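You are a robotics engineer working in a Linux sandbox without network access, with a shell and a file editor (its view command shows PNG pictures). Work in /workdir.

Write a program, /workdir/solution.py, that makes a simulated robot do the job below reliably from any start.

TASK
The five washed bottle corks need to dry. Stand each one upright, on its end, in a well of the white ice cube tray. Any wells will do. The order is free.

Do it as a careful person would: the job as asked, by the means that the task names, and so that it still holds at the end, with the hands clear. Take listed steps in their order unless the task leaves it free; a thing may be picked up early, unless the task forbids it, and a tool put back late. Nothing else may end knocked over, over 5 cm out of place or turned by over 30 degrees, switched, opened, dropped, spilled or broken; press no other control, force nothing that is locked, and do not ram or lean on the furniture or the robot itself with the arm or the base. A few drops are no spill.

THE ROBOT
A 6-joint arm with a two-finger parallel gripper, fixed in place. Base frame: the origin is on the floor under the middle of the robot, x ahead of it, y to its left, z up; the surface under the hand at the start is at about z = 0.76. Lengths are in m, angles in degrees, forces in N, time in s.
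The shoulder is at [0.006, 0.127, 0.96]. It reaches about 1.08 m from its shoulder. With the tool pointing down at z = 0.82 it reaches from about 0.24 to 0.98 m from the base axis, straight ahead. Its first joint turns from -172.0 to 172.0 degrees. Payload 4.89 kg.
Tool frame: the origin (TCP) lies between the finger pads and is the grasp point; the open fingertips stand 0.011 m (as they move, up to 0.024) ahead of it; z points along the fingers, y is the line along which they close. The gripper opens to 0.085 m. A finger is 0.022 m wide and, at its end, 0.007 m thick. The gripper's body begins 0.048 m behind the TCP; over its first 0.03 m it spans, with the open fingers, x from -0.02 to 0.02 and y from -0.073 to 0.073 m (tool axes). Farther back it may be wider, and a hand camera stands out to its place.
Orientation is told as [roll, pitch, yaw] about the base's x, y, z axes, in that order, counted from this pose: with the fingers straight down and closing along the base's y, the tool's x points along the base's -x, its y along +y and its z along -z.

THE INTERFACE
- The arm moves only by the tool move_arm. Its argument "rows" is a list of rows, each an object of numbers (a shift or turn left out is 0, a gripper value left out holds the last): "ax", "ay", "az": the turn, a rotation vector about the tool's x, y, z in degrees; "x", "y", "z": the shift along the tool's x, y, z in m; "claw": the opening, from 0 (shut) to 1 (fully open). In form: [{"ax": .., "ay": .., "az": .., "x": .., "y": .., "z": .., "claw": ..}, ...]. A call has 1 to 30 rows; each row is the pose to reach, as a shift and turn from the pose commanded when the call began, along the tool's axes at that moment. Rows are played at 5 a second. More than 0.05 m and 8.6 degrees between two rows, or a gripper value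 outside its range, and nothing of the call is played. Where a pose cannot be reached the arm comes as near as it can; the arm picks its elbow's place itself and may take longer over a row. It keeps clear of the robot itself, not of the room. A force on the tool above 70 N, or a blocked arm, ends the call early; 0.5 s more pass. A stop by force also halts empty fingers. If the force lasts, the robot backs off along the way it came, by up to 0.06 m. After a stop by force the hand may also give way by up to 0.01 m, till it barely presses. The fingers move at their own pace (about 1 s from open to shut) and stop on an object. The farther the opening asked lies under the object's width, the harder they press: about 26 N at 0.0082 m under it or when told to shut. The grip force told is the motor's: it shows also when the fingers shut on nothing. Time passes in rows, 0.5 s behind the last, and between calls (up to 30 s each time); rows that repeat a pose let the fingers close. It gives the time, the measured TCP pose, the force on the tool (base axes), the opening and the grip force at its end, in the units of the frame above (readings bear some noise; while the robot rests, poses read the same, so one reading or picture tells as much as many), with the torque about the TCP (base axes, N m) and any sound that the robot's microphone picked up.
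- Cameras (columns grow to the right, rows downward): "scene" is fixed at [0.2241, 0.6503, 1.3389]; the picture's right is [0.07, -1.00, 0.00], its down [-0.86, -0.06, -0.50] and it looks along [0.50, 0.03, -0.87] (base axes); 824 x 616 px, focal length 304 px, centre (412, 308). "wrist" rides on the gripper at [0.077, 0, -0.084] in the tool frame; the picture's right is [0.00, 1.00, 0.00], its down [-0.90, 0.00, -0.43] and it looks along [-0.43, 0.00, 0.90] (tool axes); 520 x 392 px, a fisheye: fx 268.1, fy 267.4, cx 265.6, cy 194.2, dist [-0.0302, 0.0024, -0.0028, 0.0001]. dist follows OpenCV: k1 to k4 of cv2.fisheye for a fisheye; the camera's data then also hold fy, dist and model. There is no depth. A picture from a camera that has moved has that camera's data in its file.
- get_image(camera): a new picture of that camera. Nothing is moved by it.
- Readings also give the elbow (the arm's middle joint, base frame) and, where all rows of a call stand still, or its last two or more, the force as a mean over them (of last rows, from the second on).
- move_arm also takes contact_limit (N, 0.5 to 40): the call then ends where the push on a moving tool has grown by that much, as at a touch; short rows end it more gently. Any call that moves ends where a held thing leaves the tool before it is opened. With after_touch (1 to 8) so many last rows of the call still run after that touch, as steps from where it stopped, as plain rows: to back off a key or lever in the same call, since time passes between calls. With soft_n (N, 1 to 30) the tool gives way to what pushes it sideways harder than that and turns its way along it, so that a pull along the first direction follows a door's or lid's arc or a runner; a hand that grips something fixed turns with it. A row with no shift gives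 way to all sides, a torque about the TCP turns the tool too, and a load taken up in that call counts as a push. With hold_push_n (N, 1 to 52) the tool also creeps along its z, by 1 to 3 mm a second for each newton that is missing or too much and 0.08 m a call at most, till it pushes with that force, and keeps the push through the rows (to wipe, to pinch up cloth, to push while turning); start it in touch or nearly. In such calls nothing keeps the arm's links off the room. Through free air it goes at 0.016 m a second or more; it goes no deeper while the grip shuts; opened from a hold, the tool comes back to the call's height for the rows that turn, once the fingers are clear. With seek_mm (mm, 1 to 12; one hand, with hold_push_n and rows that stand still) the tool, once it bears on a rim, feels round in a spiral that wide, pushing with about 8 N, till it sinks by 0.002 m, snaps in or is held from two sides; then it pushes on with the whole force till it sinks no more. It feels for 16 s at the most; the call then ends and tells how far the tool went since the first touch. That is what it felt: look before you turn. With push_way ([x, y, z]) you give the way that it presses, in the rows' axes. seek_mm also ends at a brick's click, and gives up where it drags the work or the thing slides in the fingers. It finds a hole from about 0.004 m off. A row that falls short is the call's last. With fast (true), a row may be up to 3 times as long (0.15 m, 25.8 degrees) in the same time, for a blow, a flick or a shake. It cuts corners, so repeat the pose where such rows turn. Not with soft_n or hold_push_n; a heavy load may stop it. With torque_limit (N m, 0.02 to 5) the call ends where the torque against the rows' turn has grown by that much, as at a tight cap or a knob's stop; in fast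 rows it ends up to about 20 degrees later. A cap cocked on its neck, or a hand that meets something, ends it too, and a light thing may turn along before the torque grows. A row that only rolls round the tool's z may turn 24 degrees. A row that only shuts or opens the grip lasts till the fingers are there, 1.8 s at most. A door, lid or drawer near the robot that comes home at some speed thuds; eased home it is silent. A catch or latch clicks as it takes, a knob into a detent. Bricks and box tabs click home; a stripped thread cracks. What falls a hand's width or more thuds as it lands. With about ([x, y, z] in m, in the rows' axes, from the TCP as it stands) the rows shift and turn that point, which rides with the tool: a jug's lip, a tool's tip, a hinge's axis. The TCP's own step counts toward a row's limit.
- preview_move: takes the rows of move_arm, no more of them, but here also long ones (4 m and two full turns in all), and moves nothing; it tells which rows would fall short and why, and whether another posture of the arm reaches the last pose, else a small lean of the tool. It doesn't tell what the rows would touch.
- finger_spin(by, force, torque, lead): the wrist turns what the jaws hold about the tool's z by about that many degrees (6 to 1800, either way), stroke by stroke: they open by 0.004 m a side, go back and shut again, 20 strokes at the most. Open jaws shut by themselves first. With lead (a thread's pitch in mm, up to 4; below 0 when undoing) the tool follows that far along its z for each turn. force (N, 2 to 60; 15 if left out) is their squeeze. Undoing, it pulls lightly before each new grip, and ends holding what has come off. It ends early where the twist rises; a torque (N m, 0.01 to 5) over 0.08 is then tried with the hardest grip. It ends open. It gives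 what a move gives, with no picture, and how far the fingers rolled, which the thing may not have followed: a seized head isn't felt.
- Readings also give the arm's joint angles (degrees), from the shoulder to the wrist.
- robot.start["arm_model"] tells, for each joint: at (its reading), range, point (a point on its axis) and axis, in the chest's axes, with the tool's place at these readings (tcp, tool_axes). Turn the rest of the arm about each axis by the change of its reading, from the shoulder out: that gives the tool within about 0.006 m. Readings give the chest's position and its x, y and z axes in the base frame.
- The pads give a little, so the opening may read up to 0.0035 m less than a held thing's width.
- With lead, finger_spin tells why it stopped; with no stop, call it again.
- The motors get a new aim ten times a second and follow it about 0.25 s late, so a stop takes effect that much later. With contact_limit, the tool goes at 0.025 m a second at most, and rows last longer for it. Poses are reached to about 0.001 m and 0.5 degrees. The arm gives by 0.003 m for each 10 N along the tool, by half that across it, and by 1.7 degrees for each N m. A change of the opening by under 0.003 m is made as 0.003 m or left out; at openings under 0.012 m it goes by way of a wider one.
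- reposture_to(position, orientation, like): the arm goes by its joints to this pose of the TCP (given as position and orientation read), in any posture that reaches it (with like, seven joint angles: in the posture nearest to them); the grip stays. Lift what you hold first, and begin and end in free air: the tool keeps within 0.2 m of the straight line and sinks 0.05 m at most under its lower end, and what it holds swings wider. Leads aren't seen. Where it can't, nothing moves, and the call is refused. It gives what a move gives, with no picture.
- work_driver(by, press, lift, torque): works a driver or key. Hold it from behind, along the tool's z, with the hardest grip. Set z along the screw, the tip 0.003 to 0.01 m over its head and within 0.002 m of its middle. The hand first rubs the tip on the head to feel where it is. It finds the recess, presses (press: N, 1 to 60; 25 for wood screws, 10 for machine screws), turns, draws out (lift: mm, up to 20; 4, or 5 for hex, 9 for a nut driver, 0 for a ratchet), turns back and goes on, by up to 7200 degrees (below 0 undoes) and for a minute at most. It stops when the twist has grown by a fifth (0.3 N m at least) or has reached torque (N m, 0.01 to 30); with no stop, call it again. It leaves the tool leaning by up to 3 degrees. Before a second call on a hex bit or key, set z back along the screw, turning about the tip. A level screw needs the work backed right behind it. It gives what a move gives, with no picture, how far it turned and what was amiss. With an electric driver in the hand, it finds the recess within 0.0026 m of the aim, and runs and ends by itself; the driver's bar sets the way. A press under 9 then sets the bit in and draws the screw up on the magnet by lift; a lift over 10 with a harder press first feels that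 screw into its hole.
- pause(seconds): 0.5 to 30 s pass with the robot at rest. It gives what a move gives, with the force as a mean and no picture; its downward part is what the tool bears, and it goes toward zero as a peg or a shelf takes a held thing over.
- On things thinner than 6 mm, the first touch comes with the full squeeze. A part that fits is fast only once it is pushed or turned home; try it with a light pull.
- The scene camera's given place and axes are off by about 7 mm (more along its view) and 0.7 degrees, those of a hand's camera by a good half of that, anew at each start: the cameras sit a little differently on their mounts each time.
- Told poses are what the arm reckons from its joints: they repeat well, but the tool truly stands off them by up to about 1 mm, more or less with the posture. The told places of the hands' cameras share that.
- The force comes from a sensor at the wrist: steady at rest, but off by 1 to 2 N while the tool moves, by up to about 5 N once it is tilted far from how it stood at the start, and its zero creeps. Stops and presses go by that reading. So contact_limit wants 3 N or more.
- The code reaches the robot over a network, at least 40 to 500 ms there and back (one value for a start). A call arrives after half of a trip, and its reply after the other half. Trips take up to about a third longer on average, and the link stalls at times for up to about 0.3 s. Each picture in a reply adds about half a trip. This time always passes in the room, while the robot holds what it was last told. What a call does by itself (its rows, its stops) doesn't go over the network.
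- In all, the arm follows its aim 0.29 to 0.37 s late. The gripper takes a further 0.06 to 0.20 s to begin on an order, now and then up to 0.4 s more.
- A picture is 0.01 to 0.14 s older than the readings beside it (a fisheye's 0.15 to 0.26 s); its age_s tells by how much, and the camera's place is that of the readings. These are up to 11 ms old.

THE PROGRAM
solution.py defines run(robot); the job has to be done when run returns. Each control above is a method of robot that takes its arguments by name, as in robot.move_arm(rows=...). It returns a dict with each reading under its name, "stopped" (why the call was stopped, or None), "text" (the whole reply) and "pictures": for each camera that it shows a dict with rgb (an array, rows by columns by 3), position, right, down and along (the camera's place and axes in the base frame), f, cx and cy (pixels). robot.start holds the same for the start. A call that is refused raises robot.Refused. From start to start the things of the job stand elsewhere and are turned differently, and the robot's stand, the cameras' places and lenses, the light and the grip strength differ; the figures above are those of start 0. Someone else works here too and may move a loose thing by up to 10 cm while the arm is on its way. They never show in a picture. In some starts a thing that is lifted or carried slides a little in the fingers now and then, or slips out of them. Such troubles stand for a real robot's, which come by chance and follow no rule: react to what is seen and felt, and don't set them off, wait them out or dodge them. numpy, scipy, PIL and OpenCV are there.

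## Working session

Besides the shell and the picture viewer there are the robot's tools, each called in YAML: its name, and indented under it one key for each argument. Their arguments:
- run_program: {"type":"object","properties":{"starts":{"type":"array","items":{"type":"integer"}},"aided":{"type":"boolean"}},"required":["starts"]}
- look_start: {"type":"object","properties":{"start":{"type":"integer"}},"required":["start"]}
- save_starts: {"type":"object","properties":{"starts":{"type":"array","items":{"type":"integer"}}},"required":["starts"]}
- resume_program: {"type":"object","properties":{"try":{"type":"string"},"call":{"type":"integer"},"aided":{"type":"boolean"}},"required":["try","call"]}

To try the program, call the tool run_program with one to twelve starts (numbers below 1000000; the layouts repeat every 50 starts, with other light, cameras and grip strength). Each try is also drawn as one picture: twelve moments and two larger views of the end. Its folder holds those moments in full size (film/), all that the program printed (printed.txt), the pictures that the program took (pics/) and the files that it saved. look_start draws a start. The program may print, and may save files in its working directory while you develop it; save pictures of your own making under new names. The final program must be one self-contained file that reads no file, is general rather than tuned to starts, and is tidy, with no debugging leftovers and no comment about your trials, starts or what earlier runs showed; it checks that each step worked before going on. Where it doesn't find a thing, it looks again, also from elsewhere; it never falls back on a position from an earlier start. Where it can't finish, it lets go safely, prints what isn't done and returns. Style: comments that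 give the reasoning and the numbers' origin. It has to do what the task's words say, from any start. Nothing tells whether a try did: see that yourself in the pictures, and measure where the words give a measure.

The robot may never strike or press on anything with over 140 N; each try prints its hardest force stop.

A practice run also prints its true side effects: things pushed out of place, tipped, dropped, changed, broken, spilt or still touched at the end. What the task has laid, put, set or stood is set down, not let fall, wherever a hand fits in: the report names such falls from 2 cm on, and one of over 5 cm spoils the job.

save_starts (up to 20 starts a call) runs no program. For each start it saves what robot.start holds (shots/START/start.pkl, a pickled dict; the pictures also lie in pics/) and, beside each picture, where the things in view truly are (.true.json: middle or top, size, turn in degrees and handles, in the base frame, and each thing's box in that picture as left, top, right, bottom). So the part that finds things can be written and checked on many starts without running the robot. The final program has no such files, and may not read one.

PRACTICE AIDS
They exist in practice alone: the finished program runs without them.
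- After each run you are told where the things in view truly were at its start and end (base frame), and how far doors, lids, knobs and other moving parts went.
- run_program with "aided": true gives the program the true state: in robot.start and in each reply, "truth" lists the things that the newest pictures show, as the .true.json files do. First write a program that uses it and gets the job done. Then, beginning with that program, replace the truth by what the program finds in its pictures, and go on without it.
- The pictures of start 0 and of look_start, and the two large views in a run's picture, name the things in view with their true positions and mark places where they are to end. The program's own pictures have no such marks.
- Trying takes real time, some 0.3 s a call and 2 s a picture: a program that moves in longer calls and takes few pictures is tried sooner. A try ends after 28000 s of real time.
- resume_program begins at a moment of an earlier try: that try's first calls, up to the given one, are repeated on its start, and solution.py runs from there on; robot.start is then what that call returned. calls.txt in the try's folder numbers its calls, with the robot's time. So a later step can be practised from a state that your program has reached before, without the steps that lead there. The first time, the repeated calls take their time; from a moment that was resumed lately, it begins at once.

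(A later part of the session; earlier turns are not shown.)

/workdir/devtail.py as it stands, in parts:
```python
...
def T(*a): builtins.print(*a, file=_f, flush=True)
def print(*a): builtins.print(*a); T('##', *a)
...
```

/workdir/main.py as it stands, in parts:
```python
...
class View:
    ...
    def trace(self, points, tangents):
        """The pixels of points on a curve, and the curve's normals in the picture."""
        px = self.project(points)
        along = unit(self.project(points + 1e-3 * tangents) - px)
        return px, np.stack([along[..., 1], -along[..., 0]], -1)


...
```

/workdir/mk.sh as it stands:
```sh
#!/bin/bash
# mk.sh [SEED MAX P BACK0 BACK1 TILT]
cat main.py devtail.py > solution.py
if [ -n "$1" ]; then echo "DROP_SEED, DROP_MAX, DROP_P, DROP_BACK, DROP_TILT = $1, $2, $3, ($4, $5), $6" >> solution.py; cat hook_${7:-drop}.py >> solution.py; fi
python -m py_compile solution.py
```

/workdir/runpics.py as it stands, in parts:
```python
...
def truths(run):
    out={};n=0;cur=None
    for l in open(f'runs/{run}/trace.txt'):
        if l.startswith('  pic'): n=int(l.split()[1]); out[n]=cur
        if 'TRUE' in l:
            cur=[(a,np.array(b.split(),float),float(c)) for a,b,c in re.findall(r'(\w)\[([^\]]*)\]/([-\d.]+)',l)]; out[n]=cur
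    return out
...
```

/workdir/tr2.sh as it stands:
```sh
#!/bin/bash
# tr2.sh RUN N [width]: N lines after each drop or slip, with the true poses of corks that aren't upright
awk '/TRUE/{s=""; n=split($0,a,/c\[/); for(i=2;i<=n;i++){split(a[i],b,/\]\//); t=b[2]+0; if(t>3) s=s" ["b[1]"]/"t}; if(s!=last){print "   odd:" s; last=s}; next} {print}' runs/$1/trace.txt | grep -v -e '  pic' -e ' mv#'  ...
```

run_program:
  starts: [6,9,11,12]
  aided: true

```text
start 6: the program ran to its end; ended at 905 s after 308 calls; force stops 0; side effects: none; picture: runs/022_start6/film.png
truly, at the start (base frame, m): cork middle [0.667, 0.521, 0.78], turned 108.0 degrees; ice cube tray middle [0.407, 0.602, 0.776], turned -176.0 degrees; cork middle [0.475, 0.385, 0.78], turned -89.0 degrees; cork middle [0.67, 0.39, 0.78], turned 34.0 degrees; cork middle [0.588, 0.518, 0.78], turned -16.0 degrees; cork middle [0.408, 0.486, 0.78], turned -58.0 degrees
truly, at the end (base frame, m): cork middle [0.408, 0.58, 0.784], turned 131.0 degrees; ice cube tray middle [0.407, 0.602, 0.776], turned -177.0 degrees; cork middle [0.3, 0.617, 0.784], turned -65.0 degrees; cork middle [0.337, 0.574, 0.784], turned 58.0 degrees; cork middle [0.37, 0.622, 0.784], turned 7.0 degrees; cork middle [0.513, 0.586, 0.784], turned -159.0 degrees; round loaf middle [0.5, 0.85, 0.812], turned -90.0 degrees; spoon middle [0.27, 0.86, 0.764], turned 0.0 degrees; breakfast bowl middle [0.27, 0.98, 0.792], turned 23.0 degrees; cider cup middle [0.773, 0.79, 0.789], turned -127.0 degrees
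Setback: injected drop.
Setback: the cork slipped out of the fingers.
Setback: the cork slipped out of the fingers.
Setback: injected drop.
All five corks stand upright in wells of the tray.

start 9: the program ran to its end; ended at 1468 s after 542 calls; force stops 0; side effects: none; picture: runs/022_start9/film.png
truly, at the start (base frame, m): cork middle [0.638, 0.41, 0.78], turned 23.0 degrees; ice cube tray middle [0.728, 0.521, 0.776], turned 13.0 degrees; cork middle [0.647, 0.323, 0.78], turned -54.0 degrees; cork middle [0.464, 0.313, 0.78], turned 149.0 degrees; cork middle [0.456, 0.461, 0.78], turned 175.0 degrees; cork middle [0.316, 0.327, 0.78], turned 118.0 degrees
truly, at the end (base frame, m): cork middle [0.622, 0.516, 0.784], turned 46.0 degrees; ice cube tray middle [0.728, 0.521, 0.776], turned 13.0 degrees; cork middle [0.724, 0.542, 0.784], turned 101.0 degrees; cork middle [0.768, 0.507, 0.784], turned 173.0 degrees; cork middle [0.665, 0.482, 0.784], turned -160.0 degrees; cork middle [0.631, 0.474, 0.784], turned 121.0 degrees; cider cup middle [0.823, 0.74, 0.789], turned -127.0 degrees; round loaf middle [0.55, 0.8, 0.812], turned -90.0 degrees
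Setback: injected drop.
Setback: the cork slipped out of the fingers.
Setback: injected drop.
Setback: the cork slipped out of the fingers.
Setback: the cork slipped out of the fingers.
All five corks stand upright in wells of the tray.

start 11: the program ran to its end; ended at 775 s after 267 calls; force stops 0; side effects: none; picture: runs/022_start11/film.png
truly, at the start (base frame, m): cork middle [0.713, 0.625, 0.78], turned 170.0 degrees; ice cube tray middle [0.309, 0.652, 0.776], turned 1.0 degrees; cork middle [0.604, 0.508, 0.78], turned -14.0 degrees; cork middle [0.562, 0.686, 0.78], turned -76.0 degrees; cork middle [0.672, 0.402, 0.78], turned -7.0 degrees; cork middle [0.192, 0.484, 0.78], turned -112.0 degrees
truly, at the end (base frame, m): cork middle [0.416, 0.634, 0.784], turned -159.0 degrees; ice cube tray middle [0.309, 0.654, 0.776], turned 2.0 degrees; cork middle [0.241, 0.629, 0.784], turned -24.0 degrees; cork middle [0.31, 0.631, 0.784], turned -53.0 degrees; cork middle [0.275, 0.675, 0.784], turned 16.0 degrees; cork middle [0.203, 0.672, 0.784], turned 71.0 degrees; spoon middle [0.27, 0.86, 0.764], turned 0.0 degrees; round loaf middle [0.5, 0.85, 0.812], turned -90.0 degrees; breakfast bowl middle [0.27, 0.98, 0.792], turned 23.0 degrees
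Setback: injected drop.
Setback: injected drop.
All five corks stand upright in wells of the tray.

start 12: the program ran to its end; ended at 746 s after 288 calls; force stops 0; side effects: none; picture: runs/022_start12/film.png
truly, at the start (base frame, m): cork middle [0.596, 0.503, 0.78], turned -142.0 degrees; ice cube tray middle [0.365, 0.634, 0.776], turned 165.0 degrees; cork middle [0.746, 0.471, 0.78], turned -119.0 degrees; cork middle [0.658, 0.457, 0.78], turned 57.0 degrees; cork middle [0.56, 0.459, 0.78], turned -4.0 degrees; cork middle [0.354, 0.355, 0.78], turned 179.0 degrees
truly, at the end (base frame, m): cork middle [0.337, 0.664, 0.784], turned -116.0 degrees; ice cube tray middle [0.365, 0.634, 0.776], turned 165.0 degrees; cork middle [0.404, 0.647, 0.784], turned -82.0 degrees; cork middle [0.359, 0.613, 0.784], turned 93.0 degrees; cork middle [0.292, 0.631, 0.784], turned 21.0 degrees; cork middle [0.269, 0.683, 0.784], turned -135.0 degrees; round loaf middle [0.5, 0.85, 0.812], turned -90.0 degrees; spoon middle [0.27, 0.86, 0.764], turned 0.0 degrees; breakfast bowl middle [0.27, 0.98, 0.792], turned 23.0 degrees
Setback: injected drop.
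Setback: injected drop.
All five corks stand upright in wells of the tray.
```

```bash
cd /workdir && cp main.py my/main_v4.py; for s in 9 6; do echo == $s; ./tr2.sh 022_start$s 200 130 | grep -v -e '  close' -e '^inspect' | head -60; done
```

```text
== 9
DROP [-.0216818 -.0841271] 47.425815242870655
## Setback: injected drop.
   odd: [0.722 0.446 0.771]/90
check_tray () -> ((V12, V13), ()) set() 0.3s
draw_out (C([.721 .444 .770] t90 L 0.85)) -> None
   odd: [0.726 0.425 0.771]/90
best_grip (C([.725 .425 .770] t90 L 0.80)) -> (([.002 .000 .027], -40.000, None), -74.349, 90.000)
   odd: [0.648 0.324 0.829]/180
   odd: [0.647 0.322 0.831]/173
   odd: [0.65 0.324 0.78]/180
unlikeness (C([.648 .325 .780] t0 S 0.74)) -> .05470313
best_grip (C([.648 .325 .780] t0 S 0.74)) -> (([-.000 .000 .023], -40, 0), 250, 90)
## Setback: the cork slipped out of the fingers.
   odd: [0.632 0.329 0.771]/90
best_grip (C([.632 .329 .770] t90 L 0.75)) -> (([-.003 .000 .026], 50.000, None), 335.643, -90.000)
   odd: [0.647 0.324 0.83]/176
   odd: [0.647 0.322 0.78]/180
unlikeness (C([.647 .323 .780] t0 S 0.79)) -> .06555104
best_grip (C([.647 .323 .780] t0 S 0.79)) -> (([-.000 .000 .023], -40, 0), 240, 90)
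   odd: [0.648 0.323 0.821]/90
   odd: [0.649 0.326 0.771]/90
best_grip (C([.649 .326 .770] t90 L 0.73)) -> (([-.003 .000 .026], 50.000, None), 159.410, -90.000)
   odd:
unlikeness (C([.646 .323 .780] t0 S 0.74)) -> .0236831
best_grip (C([.646 .323 .780] t0 S 0.74)) -> (([-.000 .000 .033], 0, None), 70, 0)
DROP [-.0101155 -.0832544] 41.46153839110535
## Setback: injected drop.
   odd: [0.741 0.451 0.771]/90
check_tray () -> ((V51, V52), ()) set() 0.3s
draw_out (C([.741 .450 .770] t90 L 0.82)) -> None
   odd: [0.745 0.432 0.771]/90
best_grip (C([.745 .432 .770] t90 L 0.83)) -> (([.002 .000 .027], -40.000, None), -76.139, 90.000)
   odd: [0.647 0.323 0.829]/180
   odd: [0.648 0.324 0.78]/180
unlikeness (C([.647 .325 .780] t0 S 0.82)) -> .05259524
best_grip (C([.647 .325 .780] t0 S 0.82)) -> (([-.000 .000 .023], -40, 0), 230, 90)
   odd: [0.647 0.323 0.821]/90
   odd: [0.647 0.322 0.771]/90
best_grip (C([.646 .322 .770] t90 L 0.71)) -> (([.002 .000 .027], -40.000, None), -19.944, 90.000)
   odd:
## Setback: the cork slipped out of the fingers.
unlikeness (C([.653 .325 .780] t0 S 0.72)) -> .04378915
best_grip (C([.653 .325 .780] t0 S 0.72)) -> (([-.000 .000 .023], -40, 0), 230, 90)
   odd: [0.647 0.323 0.821]/90
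   odd: [0.648 0.326 0.771]/90
best_grip (C([.648 .326 .770] t90 L 0.75)) -> (([-.005 .000 .028], 50.000, None), 159.377, -90.000)
## Setback: the cork slipped out of the fingers.
   odd: [0.685 0.34 0.771]/90
best_grip (C([.685 .340 .770] t90 L 0.73)) -> (([.001 .000 .022], 50.000, None), 339.902, -90.000)
   odd:
unlikeness (C([.645 .324 .780] t0 S 0.71)) -> .01916381
best_grip (C([.645 .324 .780] t0 S 0.71)) -> (([-.000 .000 .023], -40, 0), 230, 90)
   odd: [0.647 0.323 0.821]/90
   odd: [0.647 0.321 0.771]/90
best_grip (C([.646 .321 .770] t90 L 0.73)) -> (([-.003 .000 .026], 50.000, None), 160.488, -90.000)
   odd: [0.646 0.322 0.829]/177
   odd: [0.647 0.322 0.78]/180
unlikeness (C([.646 .323 .780] t0 S 0.74)) -> .04577337
best_grip (C([.646 .323 .780] t0 S 0.74)) -> (([-.000 .000 .023], -40, 0), 230, 90)
   odd: [0.647 0.323 0.821]/90
== 6
DROP [-.1617989 -.0000476] 47.44056008463459
## Setback: injected drop.
   odd: [0.254 0.596 0.771]/90
check_tray () -> ((V12, V13), ()) set() 0.3s
draw_out (C([.254 .597 .770] t90 L 0.77)) -> None
   odd: [0.232 0.596 0.771]/90
best_grip (C([.232 .596 .770] t90 L 0.73)) -> (([-.003 .000 .026], 50.000, None), 4.428, -90.000)
## Setback: the cork slipped out of the fingers.
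   odd: [0.369 0.458 0.771]/90
check_tray () -> ((V20, V21), ()) set() 0.3s
best_grip (C([.367 .459 .770] t90 L 0.76)) -> (([.002 .000 .027], -40.000, None), -59.724, 90.000)
   odd: [0.408 0.487 0.831]/178
   odd: [0.405 0.484 0.83]/169
   odd: [0.407 0.488 0.78]/180
unlikeness (C([.406 .489 .780] t0 S 0.80)) -> .01621421
best_grip (C([.406 .489 .780] t0 S 0.80)) -> (([-.000 .000 .023], -40, 0), 280, 90)
   odd: [0.571 0.388 0.821]/90
   odd: [0.57 0.386 0.771]/90
best_grip (C([.570 .386 .770] t90 L 0.77)) -> (([.002 .000 .027], -40.000, None), -20.186, 90.000)
## Setback: the cork slipped out of the fingers.
   odd: [0.431 0.431 0.771]/90
check_tray () -> ((V39, V40), ()) set() 0.3s
best_grip (C([.429 .432 .770] t90 L 0.78)) -> (([.002 .000 .027], -40.000, None), -159.561, 90.000)
   odd:
unlikeness (C([.407 .488 .780] t0 S 0.82)) -> .00618645
best_grip (C([.407 .488 .780] t0 S 0.82)) -> (([-.000 .000 .033], 0, None), 90, 0)
DROP [-.122562  -.0769161] 43.365020003594736
## Setback: injected drop.
   odd: [0.288 0.521 0.783]/39
check_tray () -> ((V52, V53), ()) set() 0.3s
best_grip (C([.288 .520 .783] t37 A 0.84)) -> (([-.004 .000 .037], 26.613, None), 275.265, -36.613)
   odd:
best_grip (C([.475 .387 .780] t0 S 0.75)) -> (([-.000 .000 .033], 0, None), 70, 0)
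best_grip (C([.588 .519 .780] t0 S 0.76)) -> (([-.000 .000 .033], 0, None), 70, 0)
best_grip (C([.669 .391 .780] t0 S 0.72)) -> (([-.000 .000 .033], 0, None), 70, 0)
best_grip (C([.667 .522 .780] t0 S 0.79)) -> (([-.000 .000 .033], 0, None), 70, 0)
check_tray () -> ((V84, V85), ()) {1, 2, 5, 6, 12} 0.4s
## All five corks stand upright in wells of the tray.
```

```bash
cd /workdir && ./mk.sh
```

```text
(no output)
```

run_program:
  starts: [63,64,65,66,68,70,71,72,73,74,76,77]
  aided: true

```text
start 63: the program ran to its end; ended at 347 s after 130 calls; force stops 0; side effects: none; picture: runs/023_start63/film.png
truly, at the start (base frame, m): cork middle [0.694, 0.328, 0.78], turned -177.0 degrees; ice cube tray middle [0.555, 0.445, 0.776], turned 67.0 degrees; cork middle [0.843, 0.542, 0.78], turned 118.0 degrees; cork middle [0.729, 0.576, 0.78], turned -28.0 degrees; cork middle [0.427, 0.506, 0.78], turned -179.0 degrees; cork middle [0.416, 0.688, 0.78], turned 105.0 degrees
truly, at the end (base frame, m): cork middle [0.536, 0.34, 0.784], turned -170.0 degrees; ice cube tray middle [0.555, 0.445, 0.776], turned 67.0 degrees; cork middle [0.617, 0.534, 0.784], turned 109.0 degrees; cork middle [0.59, 0.468, 0.784], turned -31.0 degrees; cork middle [0.561, 0.405, 0.784], turned 167.0 degrees; cork middle [0.507, 0.39, 0.784], turned 83.0 degrees; round loaf middle [0.55, 0.85, 0.812], turned -90.0 degrees
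All five corks stand upright in wells of the tray.

start 64: the program ran to its end; ended at 304 s after 128 calls; force stops 0; side effects: none; picture: runs/023_start64/film.png
truly, at the start (base frame, m): cork middle [0.947, 0.477, 0.78], turned -114.0 degrees; ice cube tray middle [0.417, 0.618, 0.776], turned -178.0 degrees; cork middle [0.738, 0.577, 0.78], turned -149.0 degrees; cork middle [0.789, 0.278, 0.78], turned 78.0 degrees; cork middle [0.453, 0.45, 0.78], turned -49.0 degrees; cork middle [0.443, 0.345, 0.78], turned 19.0 degrees
truly, at the end (base frame, m): cork middle [0.524, 0.6, 0.784], turned -61.0 degrees; ice cube tray middle [0.417, 0.618, 0.776], turned -178.0 degrees; cork middle [0.486, 0.642, 0.784], turned -136.0 degrees; cork middle [0.311, 0.637, 0.784], turned 121.0 degrees; cork middle [0.381, 0.638, 0.784], turned -37.0 degrees; cork middle [0.348, 0.593, 0.784], turned 42.0 degrees; round loaf middle [0.55, 0.8, 0.812], turned -90.0 degrees; spoon middle [0.32, 0.81, 0.764], turned 0.0 degrees; breakfast bowl middle [0.32, 0.93, 0.792], turned 23.0 degrees; jam jar middle [0.62, 0.99, 0.809], turned -24.0 degrees
All five corks stand upright in wells of the tray.

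start 65: the program ran to its end; ended at 372 s after 143 calls; force stops 0; side effects: none; picture: runs/023_start65/film.png
truly, at the start (base frame, m): cork middle [0.876, 0.351, 0.78], turned 158.0 degrees; ice cube tray middle [0.661, 0.553, 0.776], turned 172.0 degrees; cork middle [0.522, 0.441, 0.78], turned 9.0 degrees; cork middle [0.662, 0.344, 0.78], turned -78.0 degrees; cork middle [0.382, 0.587, 0.78], turned 118.0 degrees; cork middle [0.374, 0.537, 0.78], turned 104.0 degrees
truly, at the end (base frame, m): cork middle [0.658, 0.531, 0.784], turned 151.0 degrees; ice cube tray middle [0.661, 0.553, 0.776], turned 172.0 degrees; cork middle [0.699, 0.569, 0.784], turned -3.0 degrees; cork middle [0.63, 0.579, 0.784], turned -86.0 degrees; cork middle [0.561, 0.59, 0.784], turned 110.0 degrees; cork middle [0.589, 0.54, 0.784], turned 93.0 degrees; cider cup middle [0.773, 0.74, 0.789], turned -127.0 degrees; round loaf middle [0.5, 0.8, 0.812], turned -90.0 degrees; jam jar middle [0.57, 0.99, 0.809], turned -24.0 degrees
Setback: a cork is not where it was.
All five corks stand upright in wells of the tray.

start 66: the program ran to its end; ended at 473 s after 194 calls; force stops 0; side effects: none; picture: runs/023_start66/film.png
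truly, at the start (base frame, m): cork middle [0.832, 0.639, 0.78], turned -73.0 degrees; ice cube tray middle [0.626, 0.572, 0.776], turned -168.0 degrees; cork middle [0.797, 0.343, 0.78], turned -103.0 degrees; cork middle [0.306, 0.474, 0.78], turned -180.0 degrees; cork middle [0.265, 0.59, 0.78], turned 10.0 degrees; cork middle [0.164, 0.652, 0.78], turned -36.0 degrees
truly, at the end (base frame, m): cork middle [0.735, 0.571, 0.784], turned -35.0 degrees; ice cube tray middle [0.626, 0.571, 0.776], turned -168.0 degrees; cork middle [0.657, 0.6, 0.784], turned -91.0 degrees; cork middle [0.563, 0.534, 0.784], turned 171.0 degrees; cork middle [0.587, 0.586, 0.784], turned 0.0 degrees; cork middle [0.518, 0.571, 0.784], turned -77.0 degrees; cider cup middle [0.723, 0.791, 0.789], turned -127.0 degrees; round loaf middle [0.45, 0.85, 0.812], turned -90.0 degrees
Setback: the cork slipped out of the fingers.
Setback: a cork is not where it was.
Setback: the cork slipped out of the fingers.
All five corks stand upright in wells of the tray.

start 68: the program ran to its end; ended at 349 s after 128 calls; force stops 0; side effects: none; picture: runs/023_start68/film.png
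truly, at the start (base frame, m): cork middle [0.776, 0.336, 0.78], turned -168.0 degrees; ice cube tray middle [0.368, 0.605, 0.776], turned -168.0 degrees; cork middle [0.809, 0.543, 0.78], turned -1.0 degrees; cork middle [0.602, 0.451, 0.78], turned 106.0 degrees; cork middle [0.47, 0.478, 0.78], turned -130.0 degrees; cork middle [0.201, 0.419, 0.78], turned -81.0 degrees
truly, at the end (base frame, m): cork middle [0.398, 0.634, 0.784], turned -137.0 degrees; ice cube tray middle [0.368, 0.605, 0.776], turned -168.0 degrees; cork middle [0.476, 0.605, 0.784], turned 32.0 degrees; cork middle [0.304, 0.568, 0.784], turned 133.0 degrees; cork middle [0.329, 0.619, 0.784], turned -108.0 degrees; cork middle [0.261, 0.605, 0.784], turned -78.0 degrees; round loaf middle [0.5, 0.85, 0.812], turned -90.0 degrees; spoon middle [0.27, 0.86, 0.764], turned 0.0 degrees; breakfast bowl middle [0.27, 0.98, 0.792], turned 23.0 degrees
All five corks stand upright in wells of the tray.

start 70: the program ran to its end; ended at 345 s after 148 calls; force stops 0; side effects: none; picture: runs/023_start70/film.png
truly, at the start (base frame, m): cork middle [0.773, 0.429, 0.78], turned -66.0 degrees; ice cube tray middle [0.668, 0.587, 0.776], turned 168.0 degrees; cork middle [0.49, 0.486, 0.78], turned 155.0 degrees; cork middle [0.361, 0.424, 0.78], turned -49.0 degrees; cork middle [0.632, 0.343, 0.78], turned -156.0 degrees; cork middle [0.468, 0.655, 0.78], turned 10.0 degrees
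truly, at the end (base frame, m): cork middle [0.664, 0.565, 0.784], turned -79.0 degrees; ice cube tray middle [0.668, 0.587, 0.776], turned 168.0 degrees; cork middle [0.639, 0.615, 0.784], turned 151.0 degrees; cork middle [0.594, 0.579, 0.784], turned -62.0 degrees; cork middle [0.708, 0.601, 0.784], turned -169.0 degrees; cork middle [0.57, 0.63, 0.784], turned -4.0 degrees; cider cup middle [0.823, 0.79, 0.789], turned -127.0 degrees; round loaf middle [0.55, 0.85, 0.812], turned -90.0 degrees
Setback: the cork slipped out of the fingers.
All five corks stand upright in wells of the tray.

start 71: the program ran to its end; ended at 296 s after 123 calls; force stops 0; side effects: none; picture: runs/023_start71/film.png
truly, at the start (base frame, m): cork middle [0.621, 0.468, 0.78], turned 129.0 degrees; ice cube tray middle [0.605, 0.589, 0.776], turned -177.0 degrees; cork middle [0.425, 0.334, 0.78], turned 31.0 degrees; cork middle [0.748, 0.287, 0.78], turned 32.0 degrees; cork middle [0.42, 0.622, 0.78], turned 0.0 degrees; cork middle [0.355, 0.584, 0.78], turned -26.0 degrees; round loaf middle [0.5, 0.8, 0.812], turned -90.0 degrees
truly, at the end (base frame, m): cork middle [0.5, 0.604, 0.784], turned 143.0 degrees; ice cube tray middle [0.605, 0.589, 0.776], turned -177.0 degrees; cork middle [0.71, 0.617, 0.784], turned 44.0 degrees; cork middle [0.57, 0.61, 0.784], turned 55.0 degrees; cork middle [0.502, 0.561, 0.784], turned -8.0 degrees; cork middle [0.606, 0.568, 0.784], turned -43.0 degrees; round loaf middle [0.5, 0.8, 0.812], turned -90.0 degrees; cider cup middle [0.773, 0.74, 0.789], turned -127.0 degrees; jam jar middle [0.57, 0.99, 0.809], turned -24.0 degrees; spoon middle [0.27, 0.81, 0.764], turned 0.0 degrees
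All five corks stand upright in wells of the tray.

start 72: the program ran to its end; ended at 311 s after 129 calls; force stops 0; side effects: none; picture: runs/023_start72/film.png
truly, at the start (base frame, m): cork middle [0.716, 0.354, 0.78], turned 53.0 degrees; ice cube tray middle [0.481, 0.559, 0.776], turned -74.0 degrees; cork middle [0.665, 0.529, 0.78], turned -96.0 degrees; cork middle [0.662, 0.577, 0.78], turned -180.0 degrees; cork middle [0.492, 0.384, 0.78], turned 43.0 degrees; cork middle [0.267, 0.311, 0.78], turned 146.0 degrees
truly, at the end (base frame, m): cork middle [0.513, 0.531, 0.784], turned 69.0 degrees; ice cube tray middle [0.481, 0.559, 0.776], turned -74.0 degrees; cork middle [0.473, 0.666, 0.784], turned -80.0 degrees; cork middle [0.495, 0.598, 0.784], turned -173.0 degrees; cork middle [0.533, 0.464, 0.784], turned 40.0 degrees; cork middle [0.48, 0.485, 0.784], turned 152.0 degrees; round loaf middle [0.5, 0.85, 0.812], turned -90.0 degrees; cider cup middle [0.773, 0.791, 0.789], turned -127.0 degrees; spoon middle [0.27, 0.86, 0.764], turned 0.0 degrees
All five corks stand upright in wells of the tray.

start 73: the program ran to its end; ended at 455 s after 183 calls; force stops 0; side effects: none; picture: runs/023_start73/film.png
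truly, at the start (base frame, m): cork middle [0.835, 0.577, 0.78], turned -90.0 degrees; ice cube tray middle [0.589, 0.655, 0.776], turned -172.0 degrees; cork middle [0.437, 0.436, 0.78], turned -86.0 degrees; cork middle [0.639, 0.475, 0.78], turned -73.0 degrees; cork middle [0.593, 0.471, 0.78], turned 56.0 degrees; cork middle [0.233, 0.464, 0.78], turned 73.0 degrees
truly, at the end (base frame, m): cork middle [0.655, 0.686, 0.784], turned -43.0 degrees; ice cube tray middle [0.589, 0.655, 0.776], turned -172.0 degrees; cork middle [0.482, 0.662, 0.784], turned -78.0 degrees; cork middle [0.523, 0.623, 0.784], turned -65.0 degrees; cork middle [0.552, 0.672, 0.784], turned 64.0 degrees; cork middle [0.592, 0.632, 0.784], turned 93.0 degrees; cider cup middle [0.723, 0.841, 0.789], turned -127.0 degrees; round loaf middle [0.45, 0.9, 0.812], turned -90.0 degrees; jam jar middle [0.52, 1.09, 0.809], turned -24.0 degrees
Setback: the cork slipped out of the fingers.
All five corks stand upright in wells of the tray.

start 74: the program ran to its end; ended at 341 s after 140 calls; force stops 0; side effects: none; picture: runs/023_start74/film.png
truly, at the start (base frame, m): cork middle [0.664, 0.609, 0.78], turned 46.0 degrees; ice cube tray middle [0.435, 0.619, 0.776], turned 173.0 degrees; cork middle [0.713, 0.594, 0.78], turned 5.0 degrees; cork middle [0.683, 0.408, 0.78], turned 31.0 degrees; cork middle [0.48, 0.354, 0.78], turned 35.0 degrees; cork middle [0.532, 0.44, 0.78], turned 67.0 degrees
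truly, at the end (base frame, m): cork middle [0.432, 0.596, 0.784], turned 55.0 degrees; ice cube tray middle [0.435, 0.619, 0.776], turned 173.0 degrees; cork middle [0.474, 0.636, 0.784], turned 18.0 degrees; cork middle [0.404, 0.645, 0.784], turned 64.0 degrees; cork middle [0.334, 0.654, 0.784], turned 68.0 degrees; cork middle [0.363, 0.605, 0.784], turned 80.0 degrees; round loaf middle [0.45, 0.85, 0.812], turned -90.0 degrees; spoon middle [0.22, 0.86, 0.764], turned 0.0 degrees; cider cup middle [0.723, 0.791, 0.789], turned -127.0 degrees; breakfast bowl middle [0.22, 0.98, 0.792], turned 23.0 degrees; jam jar middle [0.52, 1.04, 0.809], turned -24.0 degrees
All five corks stand upright in wells of the tray.

start 76: the program ran to its end; ended at 277 s after 124 calls; force stops 0; side effects: none; picture: runs/023_start76/film.png
truly, at the start (base frame, m): cork middle [0.721, 0.375, 0.78], turned -29.0 degrees; ice cube tray middle [0.408, 0.567, 0.776], turned 178.0 degrees; cork middle [0.774, 0.318, 0.78], turned -159.0 degrees; cork middle [0.82, 0.429, 0.78], turned 44.0 degrees; cork middle [0.27, 0.39, 0.78], turned -28.0 degrees; cork middle [0.436, 0.681, 0.78], turned -162.0 degrees
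truly, at the end (base frame, m): cork middle [0.338, 0.547, 0.784], turned -1.0 degrees; ice cube tray middle [0.408, 0.567, 0.776], turned 178.0 degrees; cork middle [0.304, 0.593, 0.784], turned -122.0 degrees; cork middle [0.375, 0.591, 0.784], turned 72.0 degrees; cork middle [0.407, 0.544, 0.784], turned -30.0 degrees; cork middle [0.444, 0.587, 0.784], turned -164.0 degrees; spoon middle [0.32, 0.86, 0.764], turned 0.0 degrees; round loaf middle [0.55, 0.85, 0.812], turned -90.0 degrees; breakfast bowl middle [0.32, 0.98, 0.792], turned 23.0 degrees
All five corks stand upright in wells of the tray.

start 77: the program ran to its end; ended at 289 s after 125 calls; force stops 0; side effects: none; picture: runs/023_start77/film.png
truly, at the start (base frame, m): cork middle [0.848, 0.317, 0.78], turned -154.0 degrees; ice cube tray middle [0.44, 0.652, 0.776], turned -13.0 degrees; cork middle [0.628, 0.344, 0.78], turned 101.0 degrees; cork middle [0.587, 0.413, 0.78], turned -123.0 degrees; cork middle [0.601, 0.504, 0.78], turned 156.0 degrees; cork middle [0.246, 0.341, 0.78], turned 52.0 degrees
truly, at the end (base frame, m): cork middle [0.479, 0.666, 0.784], turned -117.0 degrees; ice cube tray middle [0.44, 0.652, 0.776], turned -13.0 degrees; cork middle [0.343, 0.696, 0.784], turned 129.0 degrees; cork middle [0.366, 0.646, 0.784], turned -97.0 degrees; cork middle [0.412, 0.681, 0.784], turned 174.0 degrees; cork middle [0.434, 0.63, 0.784], turned 59.0 degrees; round loaf middle [0.5, 0.85, 0.812], turned -90.0 degrees; spoon middle [0.27, 0.86, 0.764], turned 0.0 degrees; breakfast bowl middle [0.27, 0.98, 0.792], turned 23.0 degrees; cider cup middle [0.773, 0.791, 0.789], turned -127.0 degrees; jam jar middle [0.57, 1.04, 0.809], turned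 -24.0 degrees
All five corks stand upright in wells of the tray.
```

```bash
cd /workdir && cat > chk.py <<'EOF'
import sys, glob, re, numpy as np, runpics as rp
from PIL import Image
for a in sys.argv[1:]:
  for r in sorted(glob.glob(f'runs/{a}')):
    run=r.split('/')[-1]; txt=open(r+'/trace.txt').read(); T=rp.truths(run); last=T[max(T)]
    tl=[int(t[2]) for t in last if t[0]=='c' and t[1][2]<.79 and t[1][2]>.781] if last else None
    close=[float(l.split()[-1]) for l in txt.split('\n') if l.startswith('  close')]
    ver=[float(re.search(r' S ([-\d.]+)\)',l).group(1)) for l in txt.split('\n') if re.match(r'  well \d+ \(V\d+\)',l)]
    trk=[float(re.findall(r"'([-\d.]+)'\)",l)[0]) for l in txt.split('\n') if l.startswith('track_tray')]
    F=[abs(float(re.search(r'F \[.*?, .*?, (.*?)\]',l).group(1))) for l in txt.split('\n') if re.search(r'F \[.*?, .*?, .*?\]',l) and 'mv#' in l and 'reach' not in l]
    f=sorted(glob.glob(r+'/pics/*wrist.png'))[2]; im=np.array(Image.open(f).convert('RGB'))[20:200,80:440]
    print(run,tl,'close %.2f'%min([c for c in close if c>.3] or [0]),'verify %.2f'%min(ver or [0]),'track %.2f'%min(trk or [0]),'Fmax %.0f'%max(F or [0]),'insp',txt.count('\ninspect'),'short',txt.count('short by'),'lum %.0f burnt %.2f'%(im.mean(),(im.min(2)>243).mean()),'lowerFail',len(re.findall(r'\nlower.*False',txt)))
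EOF
python chk.py '023_*'
```

```text
023_start63 [0, 0, 0, 0, 0] close 0.71 verify 0.75 track 0.25 Fmax 1 insp 5 short 0 lum 127 burnt 0.01 lowerFail 0
023_start64 [0, 0, 0, 0, 0] close 0.72 verify 0.78 track 0.95 Fmax 1 insp 5 short 0 lum 159 burnt 0.13 lowerFail 0
023_start65 [0, 0, 0, 0, 0, -127] close 0.72 verify 0.78 track 0.82 Fmax 1 insp 7 short 0 lum 111 burnt 0.00 lowerFail 0
023_start66 [0, 0, 0, 0, 0, -127] close 0.63 verify 0.83 track 0.86 Fmax 2 insp 11 short 0 lum 112 burnt 0.00 lowerFail 0
023_start68 [0, 0, 0, 0, 0] close 0.73 verify 0.81 track 0.79 Fmax 1 insp 5 short 0 lum 151 burnt 0.14 lowerFail 0
023_start70 [0, 0, 0, 0, 0, -127] close 0.75 verify 0.81 track 0.90 Fmax 1 insp 6 short 0 lum 116 burnt 0.00 lowerFail 0
023_start71 [0, 0, 0, 0, 0, -127] close 0.72 verify 0.84 track 0.76 Fmax 1 insp 5 short 0 lum 151 burnt 0.14 lowerFail 0
023_start72 [0, 0, 0, 0, 0, -127] close 0.67 verify 0.77 track 0.61 Fmax 1 insp 5 short 0 lum 131 burnt 0.01 lowerFail 0
023_start73 [0, 0, 0, 0, 0, -127] close 0.67 verify 0.85 track 0.58 Fmax 2 insp 14 short 0 lum 132 burnt 0.01 lowerFail 0
023_start74 [0, 0, 0, 0, 0, -127] close 0.74 verify 0.83 track 0.86 Fmax 1 insp 9 short 0 lum 131 burnt 0.00 lowerFail 0
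023_start76 [0, 0, 0, 0, 0] close 0.67 verify 0.82 track 0.97 Fmax 1 insp 5 short 0 lum 141 burnt 0.06 lowerFail 0
023_start77 [0, 0, 0, 0, 0, -127] close 0.74 verify 0.84 track 0.81 Fmax 1 insp 5 short 0 lum 110 burnt 0.00 lowerFail 0
```

run_program:
  starts: [78,80,81,82,83,85,87,88,33,34,39,84]
  aided: true

```text
start 78: the program ran to its end; ended at 346 s after 130 calls; force stops 0; side effects: none; picture: runs/024_start78/film.png
truly, at the start (base frame, m): cork middle [0.773, 0.609, 0.78], turned -162.0 degrees; ice cube tray middle [0.373, 0.567, 0.776], turned 86.0 degrees; cork middle [0.692, 0.472, 0.78], turned -97.0 degrees; cork middle [0.526, 0.45, 0.78], turned 94.0 degrees; cork middle [0.578, 0.506, 0.78], turned 17.0 degrees; cork middle [0.469, 0.516, 0.78], turned 12.0 degrees
truly, at the end (base frame, m): cork middle [0.387, 0.461, 0.784], turned -147.0 degrees; ice cube tray middle [0.373, 0.567, 0.776], turned 86.0 degrees; cork middle [0.403, 0.671, 0.784], turned -72.0 degrees; cork middle [0.398, 0.6, 0.784], turned 109.0 degrees; cork middle [0.347, 0.498, 0.784], turned 31.0 degrees; cork middle [0.394, 0.53, 0.784], turned 17.0 degrees; spoon middle [0.32, 0.81, 0.764], turned 0.0 degrees; round loaf middle [0.55, 0.8, 0.812], turned -90.0 degrees; breakfast bowl middle [0.32, 0.93, 0.792], turned 23.0 degrees
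All five corks stand upright in wells of the tray.

start 80: the program ran to its end; ended at 290 s after 127 calls; force stops 0; side effects: none; picture: runs/024_start80/film.png
truly, at the start (base frame, m): cork middle [0.626, 0.318, 0.78], turned -93.0 degrees; ice cube tray middle [0.654, 0.558, 0.776], turned -171.0 degrees; cork middle [0.46, 0.441, 0.78], turned 164.0 degrees; cork middle [0.369, 0.343, 0.78], turned -2.0 degrees; cork middle [0.285, 0.571, 0.78], turned 15.0 degrees; cork middle [0.226, 0.53, 0.78], turned 169.0 degrees
truly, at the end (base frame, m): cork middle [0.617, 0.574, 0.784], turned -75.0 degrees; ice cube tray middle [0.654, 0.557, 0.776], turned -171.0 degrees; cork middle [0.727, 0.545, 0.784], turned 162.0 degrees; cork middle [0.657, 0.534, 0.784], turned -5.0 degrees; cork middle [0.587, 0.524, 0.784], turned -7.0 degrees; cork middle [0.546, 0.564, 0.784], turned 147.0 degrees; cider cup middle [0.723, 0.791, 0.789], turned -127.0 degrees; round loaf middle [0.45, 0.85, 0.812], turned -90.0 degrees
All five corks stand upright in wells of the tray.

start 81: the program ran to its end; ended at 294 s after 126 calls; force stops 0; side effects: none; picture: runs/024_start81/film.png
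truly, at the start (base frame, m): cork middle [0.586, 0.315, 0.78], turned -135.0 degrees; ice cube tray middle [0.606, 0.613, 0.776], turned 17.0 degrees; cork middle [0.608, 0.49, 0.78], turned -134.0 degrees; cork middle [0.579, 0.444, 0.78], turned -94.0 degrees; cork middle [0.429, 0.397, 0.78], turned -53.0 degrees; cork middle [0.437, 0.325, 0.78], turned 98.0 degrees
truly, at the end (base frame, m): cork middle [0.499, 0.602, 0.784], turned -108.0 degrees; ice cube tray middle [0.606, 0.613, 0.776], turned 17.0 degrees; cork middle [0.613, 0.592, 0.784], turned -127.0 degrees; cork middle [0.546, 0.571, 0.784], turned -86.0 degrees; cork middle [0.633, 0.646, 0.784], turned -45.0 degrees; cork middle [0.566, 0.623, 0.784], turned 105.0 degrees; round loaf middle [0.5, 0.85, 0.812], turned -90.0 degrees; cider cup middle [0.773, 0.791, 0.789], turned -127.0 degrees; spoon middle [0.27, 0.86, 0.764], turned 0.0 degrees; jam jar middle [0.57, 1.04, 0.809], turned -24.0 degrees
All five corks stand upright in wells of the tray.

start 82: the program ran to its end; ended at 337 s after 140 calls; force stops 0; side effects: none; picture: runs/024_start82/film.png
truly, at the start (base frame, m): cork middle [0.792, 0.284, 0.78], turned -130.0 degrees; ice cube tray middle [0.435, 0.512, 0.776], turned 83.0 degrees; cork middle [0.726, 0.326, 0.78], turned -122.0 degrees; cork middle [0.394, 0.285, 0.78], turned 136.0 degrees; cork middle [0.275, 0.262, 0.78], turned 43.0 degrees; cork middle [0.21, 0.467, 0.78], turned 79.0 degrees
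truly, at the end (base frame, m): cork middle [0.463, 0.545, 0.784], turned -87.0 degrees; ice cube tray middle [0.435, 0.512, 0.776], turned 83.0 degrees; cork middle [0.472, 0.614, 0.784], turned -79.0 degrees; cork middle [0.446, 0.405, 0.784], turned -172.0 degrees; cork middle [0.454, 0.475, 0.784], turned 87.0 degrees; cork middle [0.404, 0.444, 0.784], turned 67.0 degrees; round loaf middle [0.5, 0.8, 0.812], turned -90.0 degrees; spoon middle [0.27, 0.81, 0.764], turned 0.0 degrees; cider cup middle [0.773, 0.74, 0.789], turned -127.0 degrees
Setback: a cork is not where it was.
All five corks stand upright in wells of the tray.

start 83: the program ran to its end; ended at 320 s after 129 calls; force stops 0; side effects: none; picture: runs/024_start83/film.png
truly, at the start (base frame, m): cork middle [0.757, 0.417, 0.78], turned 163.0 degrees; ice cube tray middle [0.34, 0.651, 0.776], turned -5.0 degrees; cork middle [0.83, 0.62, 0.78], turned -76.0 degrees; cork middle [0.418, 0.41, 0.78], turned 59.0 degrees; cork middle [0.444, 0.367, 0.78], turned -128.0 degrees; cork middle [0.323, 0.511, 0.78], turned -134.0 degrees
truly, at the end (base frame, m): cork middle [0.338, 0.628, 0.784], turned -164.0 degrees; ice cube tray middle [0.34, 0.651, 0.776], turned -5.0 degrees; cork middle [0.443, 0.619, 0.784], turned -60.0 degrees; cork middle [0.268, 0.635, 0.784], turned 84.0 degrees; cork middle [0.307, 0.678, 0.784], turned -94.0 degrees; cork middle [0.236, 0.682, 0.784], turned -120.0 degrees; spoon middle [0.32, 0.91, 0.764], turned 0.0 degrees; round loaf middle [0.55, 0.9, 0.812], turned -90.0 degrees; breakfast bowl middle [0.32, 1.03, 0.792], turned 23.0 degrees
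All five corks stand upright in wells of the tray.

start 85: the program ran to its end; ended at 368 s after 139 calls; force stops 0; side effects: none; picture: runs/024_start85/film.png
truly, at the start (base frame, m): cork middle [0.646, 0.372, 0.78], turned -139.0 degrees; ice cube tray middle [0.317, 0.619, 0.776], turned 5.0 degrees; cork middle [0.476, 0.524, 0.78], turned 22.0 degrees; cork middle [0.7, 0.534, 0.78], turned -66.0 degrees; cork middle [0.574, 0.415, 0.78], turned 137.0 degrees; cork middle [0.216, 0.357, 0.78], turned -47.0 degrees
truly, at the end (base frame, m): cork middle [0.25, 0.59, 0.784], turned -122.0 degrees; ice cube tray middle [0.317, 0.619, 0.776], turned 5.0 degrees; cork middle [0.351, 0.644, 0.784], turned 27.0 degrees; cork middle [0.421, 0.651, 0.784], turned -60.0 degrees; cork middle [0.319, 0.597, 0.784], turned 140.0 degrees; cork middle [0.211, 0.631, 0.784], turned -43.0 degrees; spoon middle [0.27, 0.86, 0.764], turned 0.0 degrees; round loaf middle [0.5, 0.85, 0.812], turned -90.0 degrees; breakfast bowl middle [0.27, 0.98, 0.792], turned 23.0 degrees
Setback: a cork is not where it was.
All five corks stand upright in wells of the tray.

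start 87: the program ran to its end; ended at 297 s after 123 calls; force stops 0; side effects: none; picture: runs/024_start87/film.png
truly, at the start (base frame, m): cork middle [0.544, 0.565, 0.78], turned 78.0 degrees; ice cube tray middle [0.372, 0.618, 0.776], turned -172.0 degrees; cork middle [0.598, 0.53, 0.78], turned -66.0 degrees; cork middle [0.678, 0.494, 0.78], turned -120.0 degrees; cork middle [0.427, 0.477, 0.78], turned 81.0 degrees; cork middle [0.187, 0.463, 0.78], turned -109.0 degrees
truly, at the end (base frame, m): cork middle [0.403, 0.644, 0.784], turned 87.0 degrees; ice cube tray middle [0.372, 0.618, 0.776], turned -172.0 degrees; cork middle [0.335, 0.635, 0.784], turned -46.0 degrees; cork middle [0.306, 0.584, 0.784], turned -92.0 degrees; cork middle [0.265, 0.624, 0.784], turned 98.0 degrees; cork middle [0.375, 0.595, 0.784], turned -120.0 degrees; round loaf middle [0.45, 0.85, 0.812], turned -90.0 degrees; spoon middle [0.22, 0.86, 0.764], turned 0.0 degrees; breakfast bowl middle [0.22, 0.98, 0.792], turned 23.0 degrees; cider cup middle [0.723, 0.791, 0.789], turned -127.0 degrees
All five corks stand upright in wells of the tray.

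start 88: the program ran to its end; ended at 351 s after 144 calls; force stops 0; side effects: none; picture: runs/024_start88/film.png
truly, at the start (base frame, m): cork middle [0.858, 0.608, 0.78], turned -50.0 degrees; ice cube tray middle [0.593, 0.62, 0.776], turned -174.0 degrees; cork middle [0.685, 0.369, 0.78], turned 176.0 degrees; cork middle [0.631, 0.339, 0.78], turned 133.0 degrees; cork middle [0.414, 0.504, 0.78], turned 103.0 degrees; cork middle [0.401, 0.414, 0.78], turned 34.0 degrees; spoon middle [0.27, 0.86, 0.764], turned 0.0 degrees
truly, at the end (base frame, m): cork middle [0.697, 0.652, 0.784], turned -5.0 degrees; ice cube tray middle [0.593, 0.62, 0.776], turned -174.0 degrees; cork middle [0.487, 0.631, 0.784], turned -158.0 degrees; cork middle [0.557, 0.639, 0.784], turned 159.0 degrees; cork middle [0.595, 0.597, 0.784], turned 119.0 degrees; cork middle [0.526, 0.589, 0.784], turned 39.0 degrees; round loaf middle [0.5, 0.85, 0.812], turned -90.0 degrees; cider cup middle [0.773, 0.79, 0.789], turned -127.0 degrees; spoon middle [0.27, 0.86, 0.764], turned 0.0 degrees; jam jar middle [0.57, 1.04, 0.809], turned -24.0 degrees
Setback: a cork is not where it was.
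All five corks stand upright in wells of the tray.

start 33: the program ran to its end; ended at 409 s after 165 calls; force stops 0; side effects: none; picture: runs/024_start33/film.png
truly, at the start (base frame, m): cork middle [0.757, 0.417, 0.78], turned 163.0 degrees; ice cube tray middle [0.34, 0.651, 0.776], turned -5.0 degrees; cork middle [0.83, 0.62, 0.78], turned -76.0 degrees; cork middle [0.418, 0.41, 0.78], turned 59.0 degrees; cork middle [0.444, 0.367, 0.78], turned -129.0 degrees; cork middle [0.323, 0.511, 0.78], turned -134.0 degrees
truly, at the end (base frame, m): cork middle [0.338, 0.629, 0.784], turned -167.0 degrees; ice cube tray middle [0.34, 0.651, 0.776], turned -5.0 degrees; cork middle [0.442, 0.618, 0.784], turned -60.0 degrees; cork middle [0.307, 0.676, 0.784], turned 84.0 degrees; cork middle [0.237, 0.684, 0.784], turned -96.0 degrees; cork middle [0.268, 0.634, 0.784], turned -120.0 degrees; spoon middle [0.32, 0.91, 0.764], turned 0.0 degrees; round loaf middle [0.55, 0.9, 0.812], turned -90.0 degrees; breakfast bowl middle [0.32, 1.03, 0.792], turned 23.0 degrees
All five corks stand upright in wells of the tray.

start 34: the program ran to its end; ended at 362 s after 135 calls; force stops 0; side effects: none; picture: runs/024_start34/film.png
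truly, at the start (base frame, m): cork middle [0.926, 0.449, 0.78], turned -70.0 degrees; ice cube tray middle [0.597, 0.586, 0.776], turned -174.0 degrees; cork middle [0.736, 0.399, 0.78], turned 156.0 degrees; cork middle [0.468, 0.372, 0.78], turned -72.0 degrees; cork middle [0.557, 0.398, 0.78], turned -162.0 degrees; cork middle [0.558, 0.452, 0.78], turned -18.0 degrees
truly, at the end (base frame, m): cork middle [0.599, 0.565, 0.784], turned -47.0 degrees; ice cube tray middle [0.597, 0.586, 0.776], turned -174.0 degrees; cork middle [0.631, 0.611, 0.784], turned 169.0 degrees; cork middle [0.529, 0.557, 0.784], turned -56.0 degrees; cork middle [0.56, 0.605, 0.784], turned -146.0 degrees; cork middle [0.491, 0.597, 0.784], turned -2.0 degrees; round loaf middle [0.55, 0.8, 0.812], turned -90.0 degrees; cider cup middle [0.823, 0.74, 0.789], turned -127.0 degrees; spoon middle [0.32, 0.81, 0.764], turned 0.0 degrees; jam jar middle [0.62, 0.99, 0.809], turned -24.0 degrees; breakfast bowl middle [0.32, 0.93, 0.792], turned 23.0 degrees
All five corks stand upright in wells of the tray.

start 39: the program ran to its end; ended at 394 s after 161 calls; force stops 0; side effects: none; picture: runs/024_start39/film.png
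truly, at the start (base frame, m): cork middle [0.857, 0.675, 0.78], turned -149.0 degrees; ice cube tray middle [0.615, 0.63, 0.776], turned -20.0 degrees; cork middle [0.827, 0.477, 0.78], turned -51.0 degrees; cork middle [0.436, 0.681, 0.78], turned -59.0 degrees; cork middle [0.226, 0.475, 0.78], turned 101.0 degrees; cork middle [0.527, 0.379, 0.78], turned 137.0 degrees
truly, at the end (base frame, m): cork middle [0.706, 0.572, 0.784], turned -147.0 degrees; ice cube tray middle [0.615, 0.63, 0.776], turned -20.0 degrees; cork middle [0.607, 0.609, 0.784], turned -32.0 degrees; cork middle [0.59, 0.664, 0.784], turned -78.0 degrees; cork middle [0.541, 0.633, 0.784], turned 81.0 degrees; cork middle [0.523, 0.687, 0.784], turned 95.0 degrees; cider cup middle [0.773, 0.841, 0.789], turned -127.0 degrees; round loaf middle [0.5, 0.9, 0.812], turned -90.0 degrees
Setback: a cork is not where it was.
All five corks stand upright in wells of the tray.

start 84: the program ran to its end; ended at 355 s after 143 calls; force stops 0; side effects: none; picture: runs/024_start84/film.png
truly, at the start (base frame, m): cork middle [0.926, 0.449, 0.78], turned -70.0 degrees; ice cube tray middle [0.597, 0.586, 0.776], turned -174.0 degrees; cork middle [0.736, 0.399, 0.78], turned 156.0 degrees; cork middle [0.468, 0.372, 0.78], turned -72.0 degrees; cork middle [0.557, 0.398, 0.78], turned -162.0 degrees; cork middle [0.558, 0.452, 0.78], turned -18.0 degrees
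truly, at the end (base frame, m): cork middle [0.601, 0.564, 0.784], turned -44.0 degrees; ice cube tray middle [0.598, 0.586, 0.776], turned -174.0 degrees; cork middle [0.531, 0.556, 0.784], turned 163.0 degrees; cork middle [0.56, 0.605, 0.784], turned -67.0 degrees; cork middle [0.631, 0.61, 0.784], turned -164.0 degrees; cork middle [0.491, 0.597, 0.784], turned -12.0 degrees; round loaf middle [0.55, 0.8, 0.812], turned -90.0 degrees; cider cup middle [0.823, 0.74, 0.789], turned -127.0 degrees; spoon middle [0.32, 0.81, 0.764], turned 0.0 degrees; jam jar middle [0.62, 0.99, 0.809], turned -24.0 degrees; breakfast bowl middle [0.32, 0.93, 0.792], turned 23.0 degrees
Setback: a cork is not where it was.
All five corks stand upright in wells of the tray.
```

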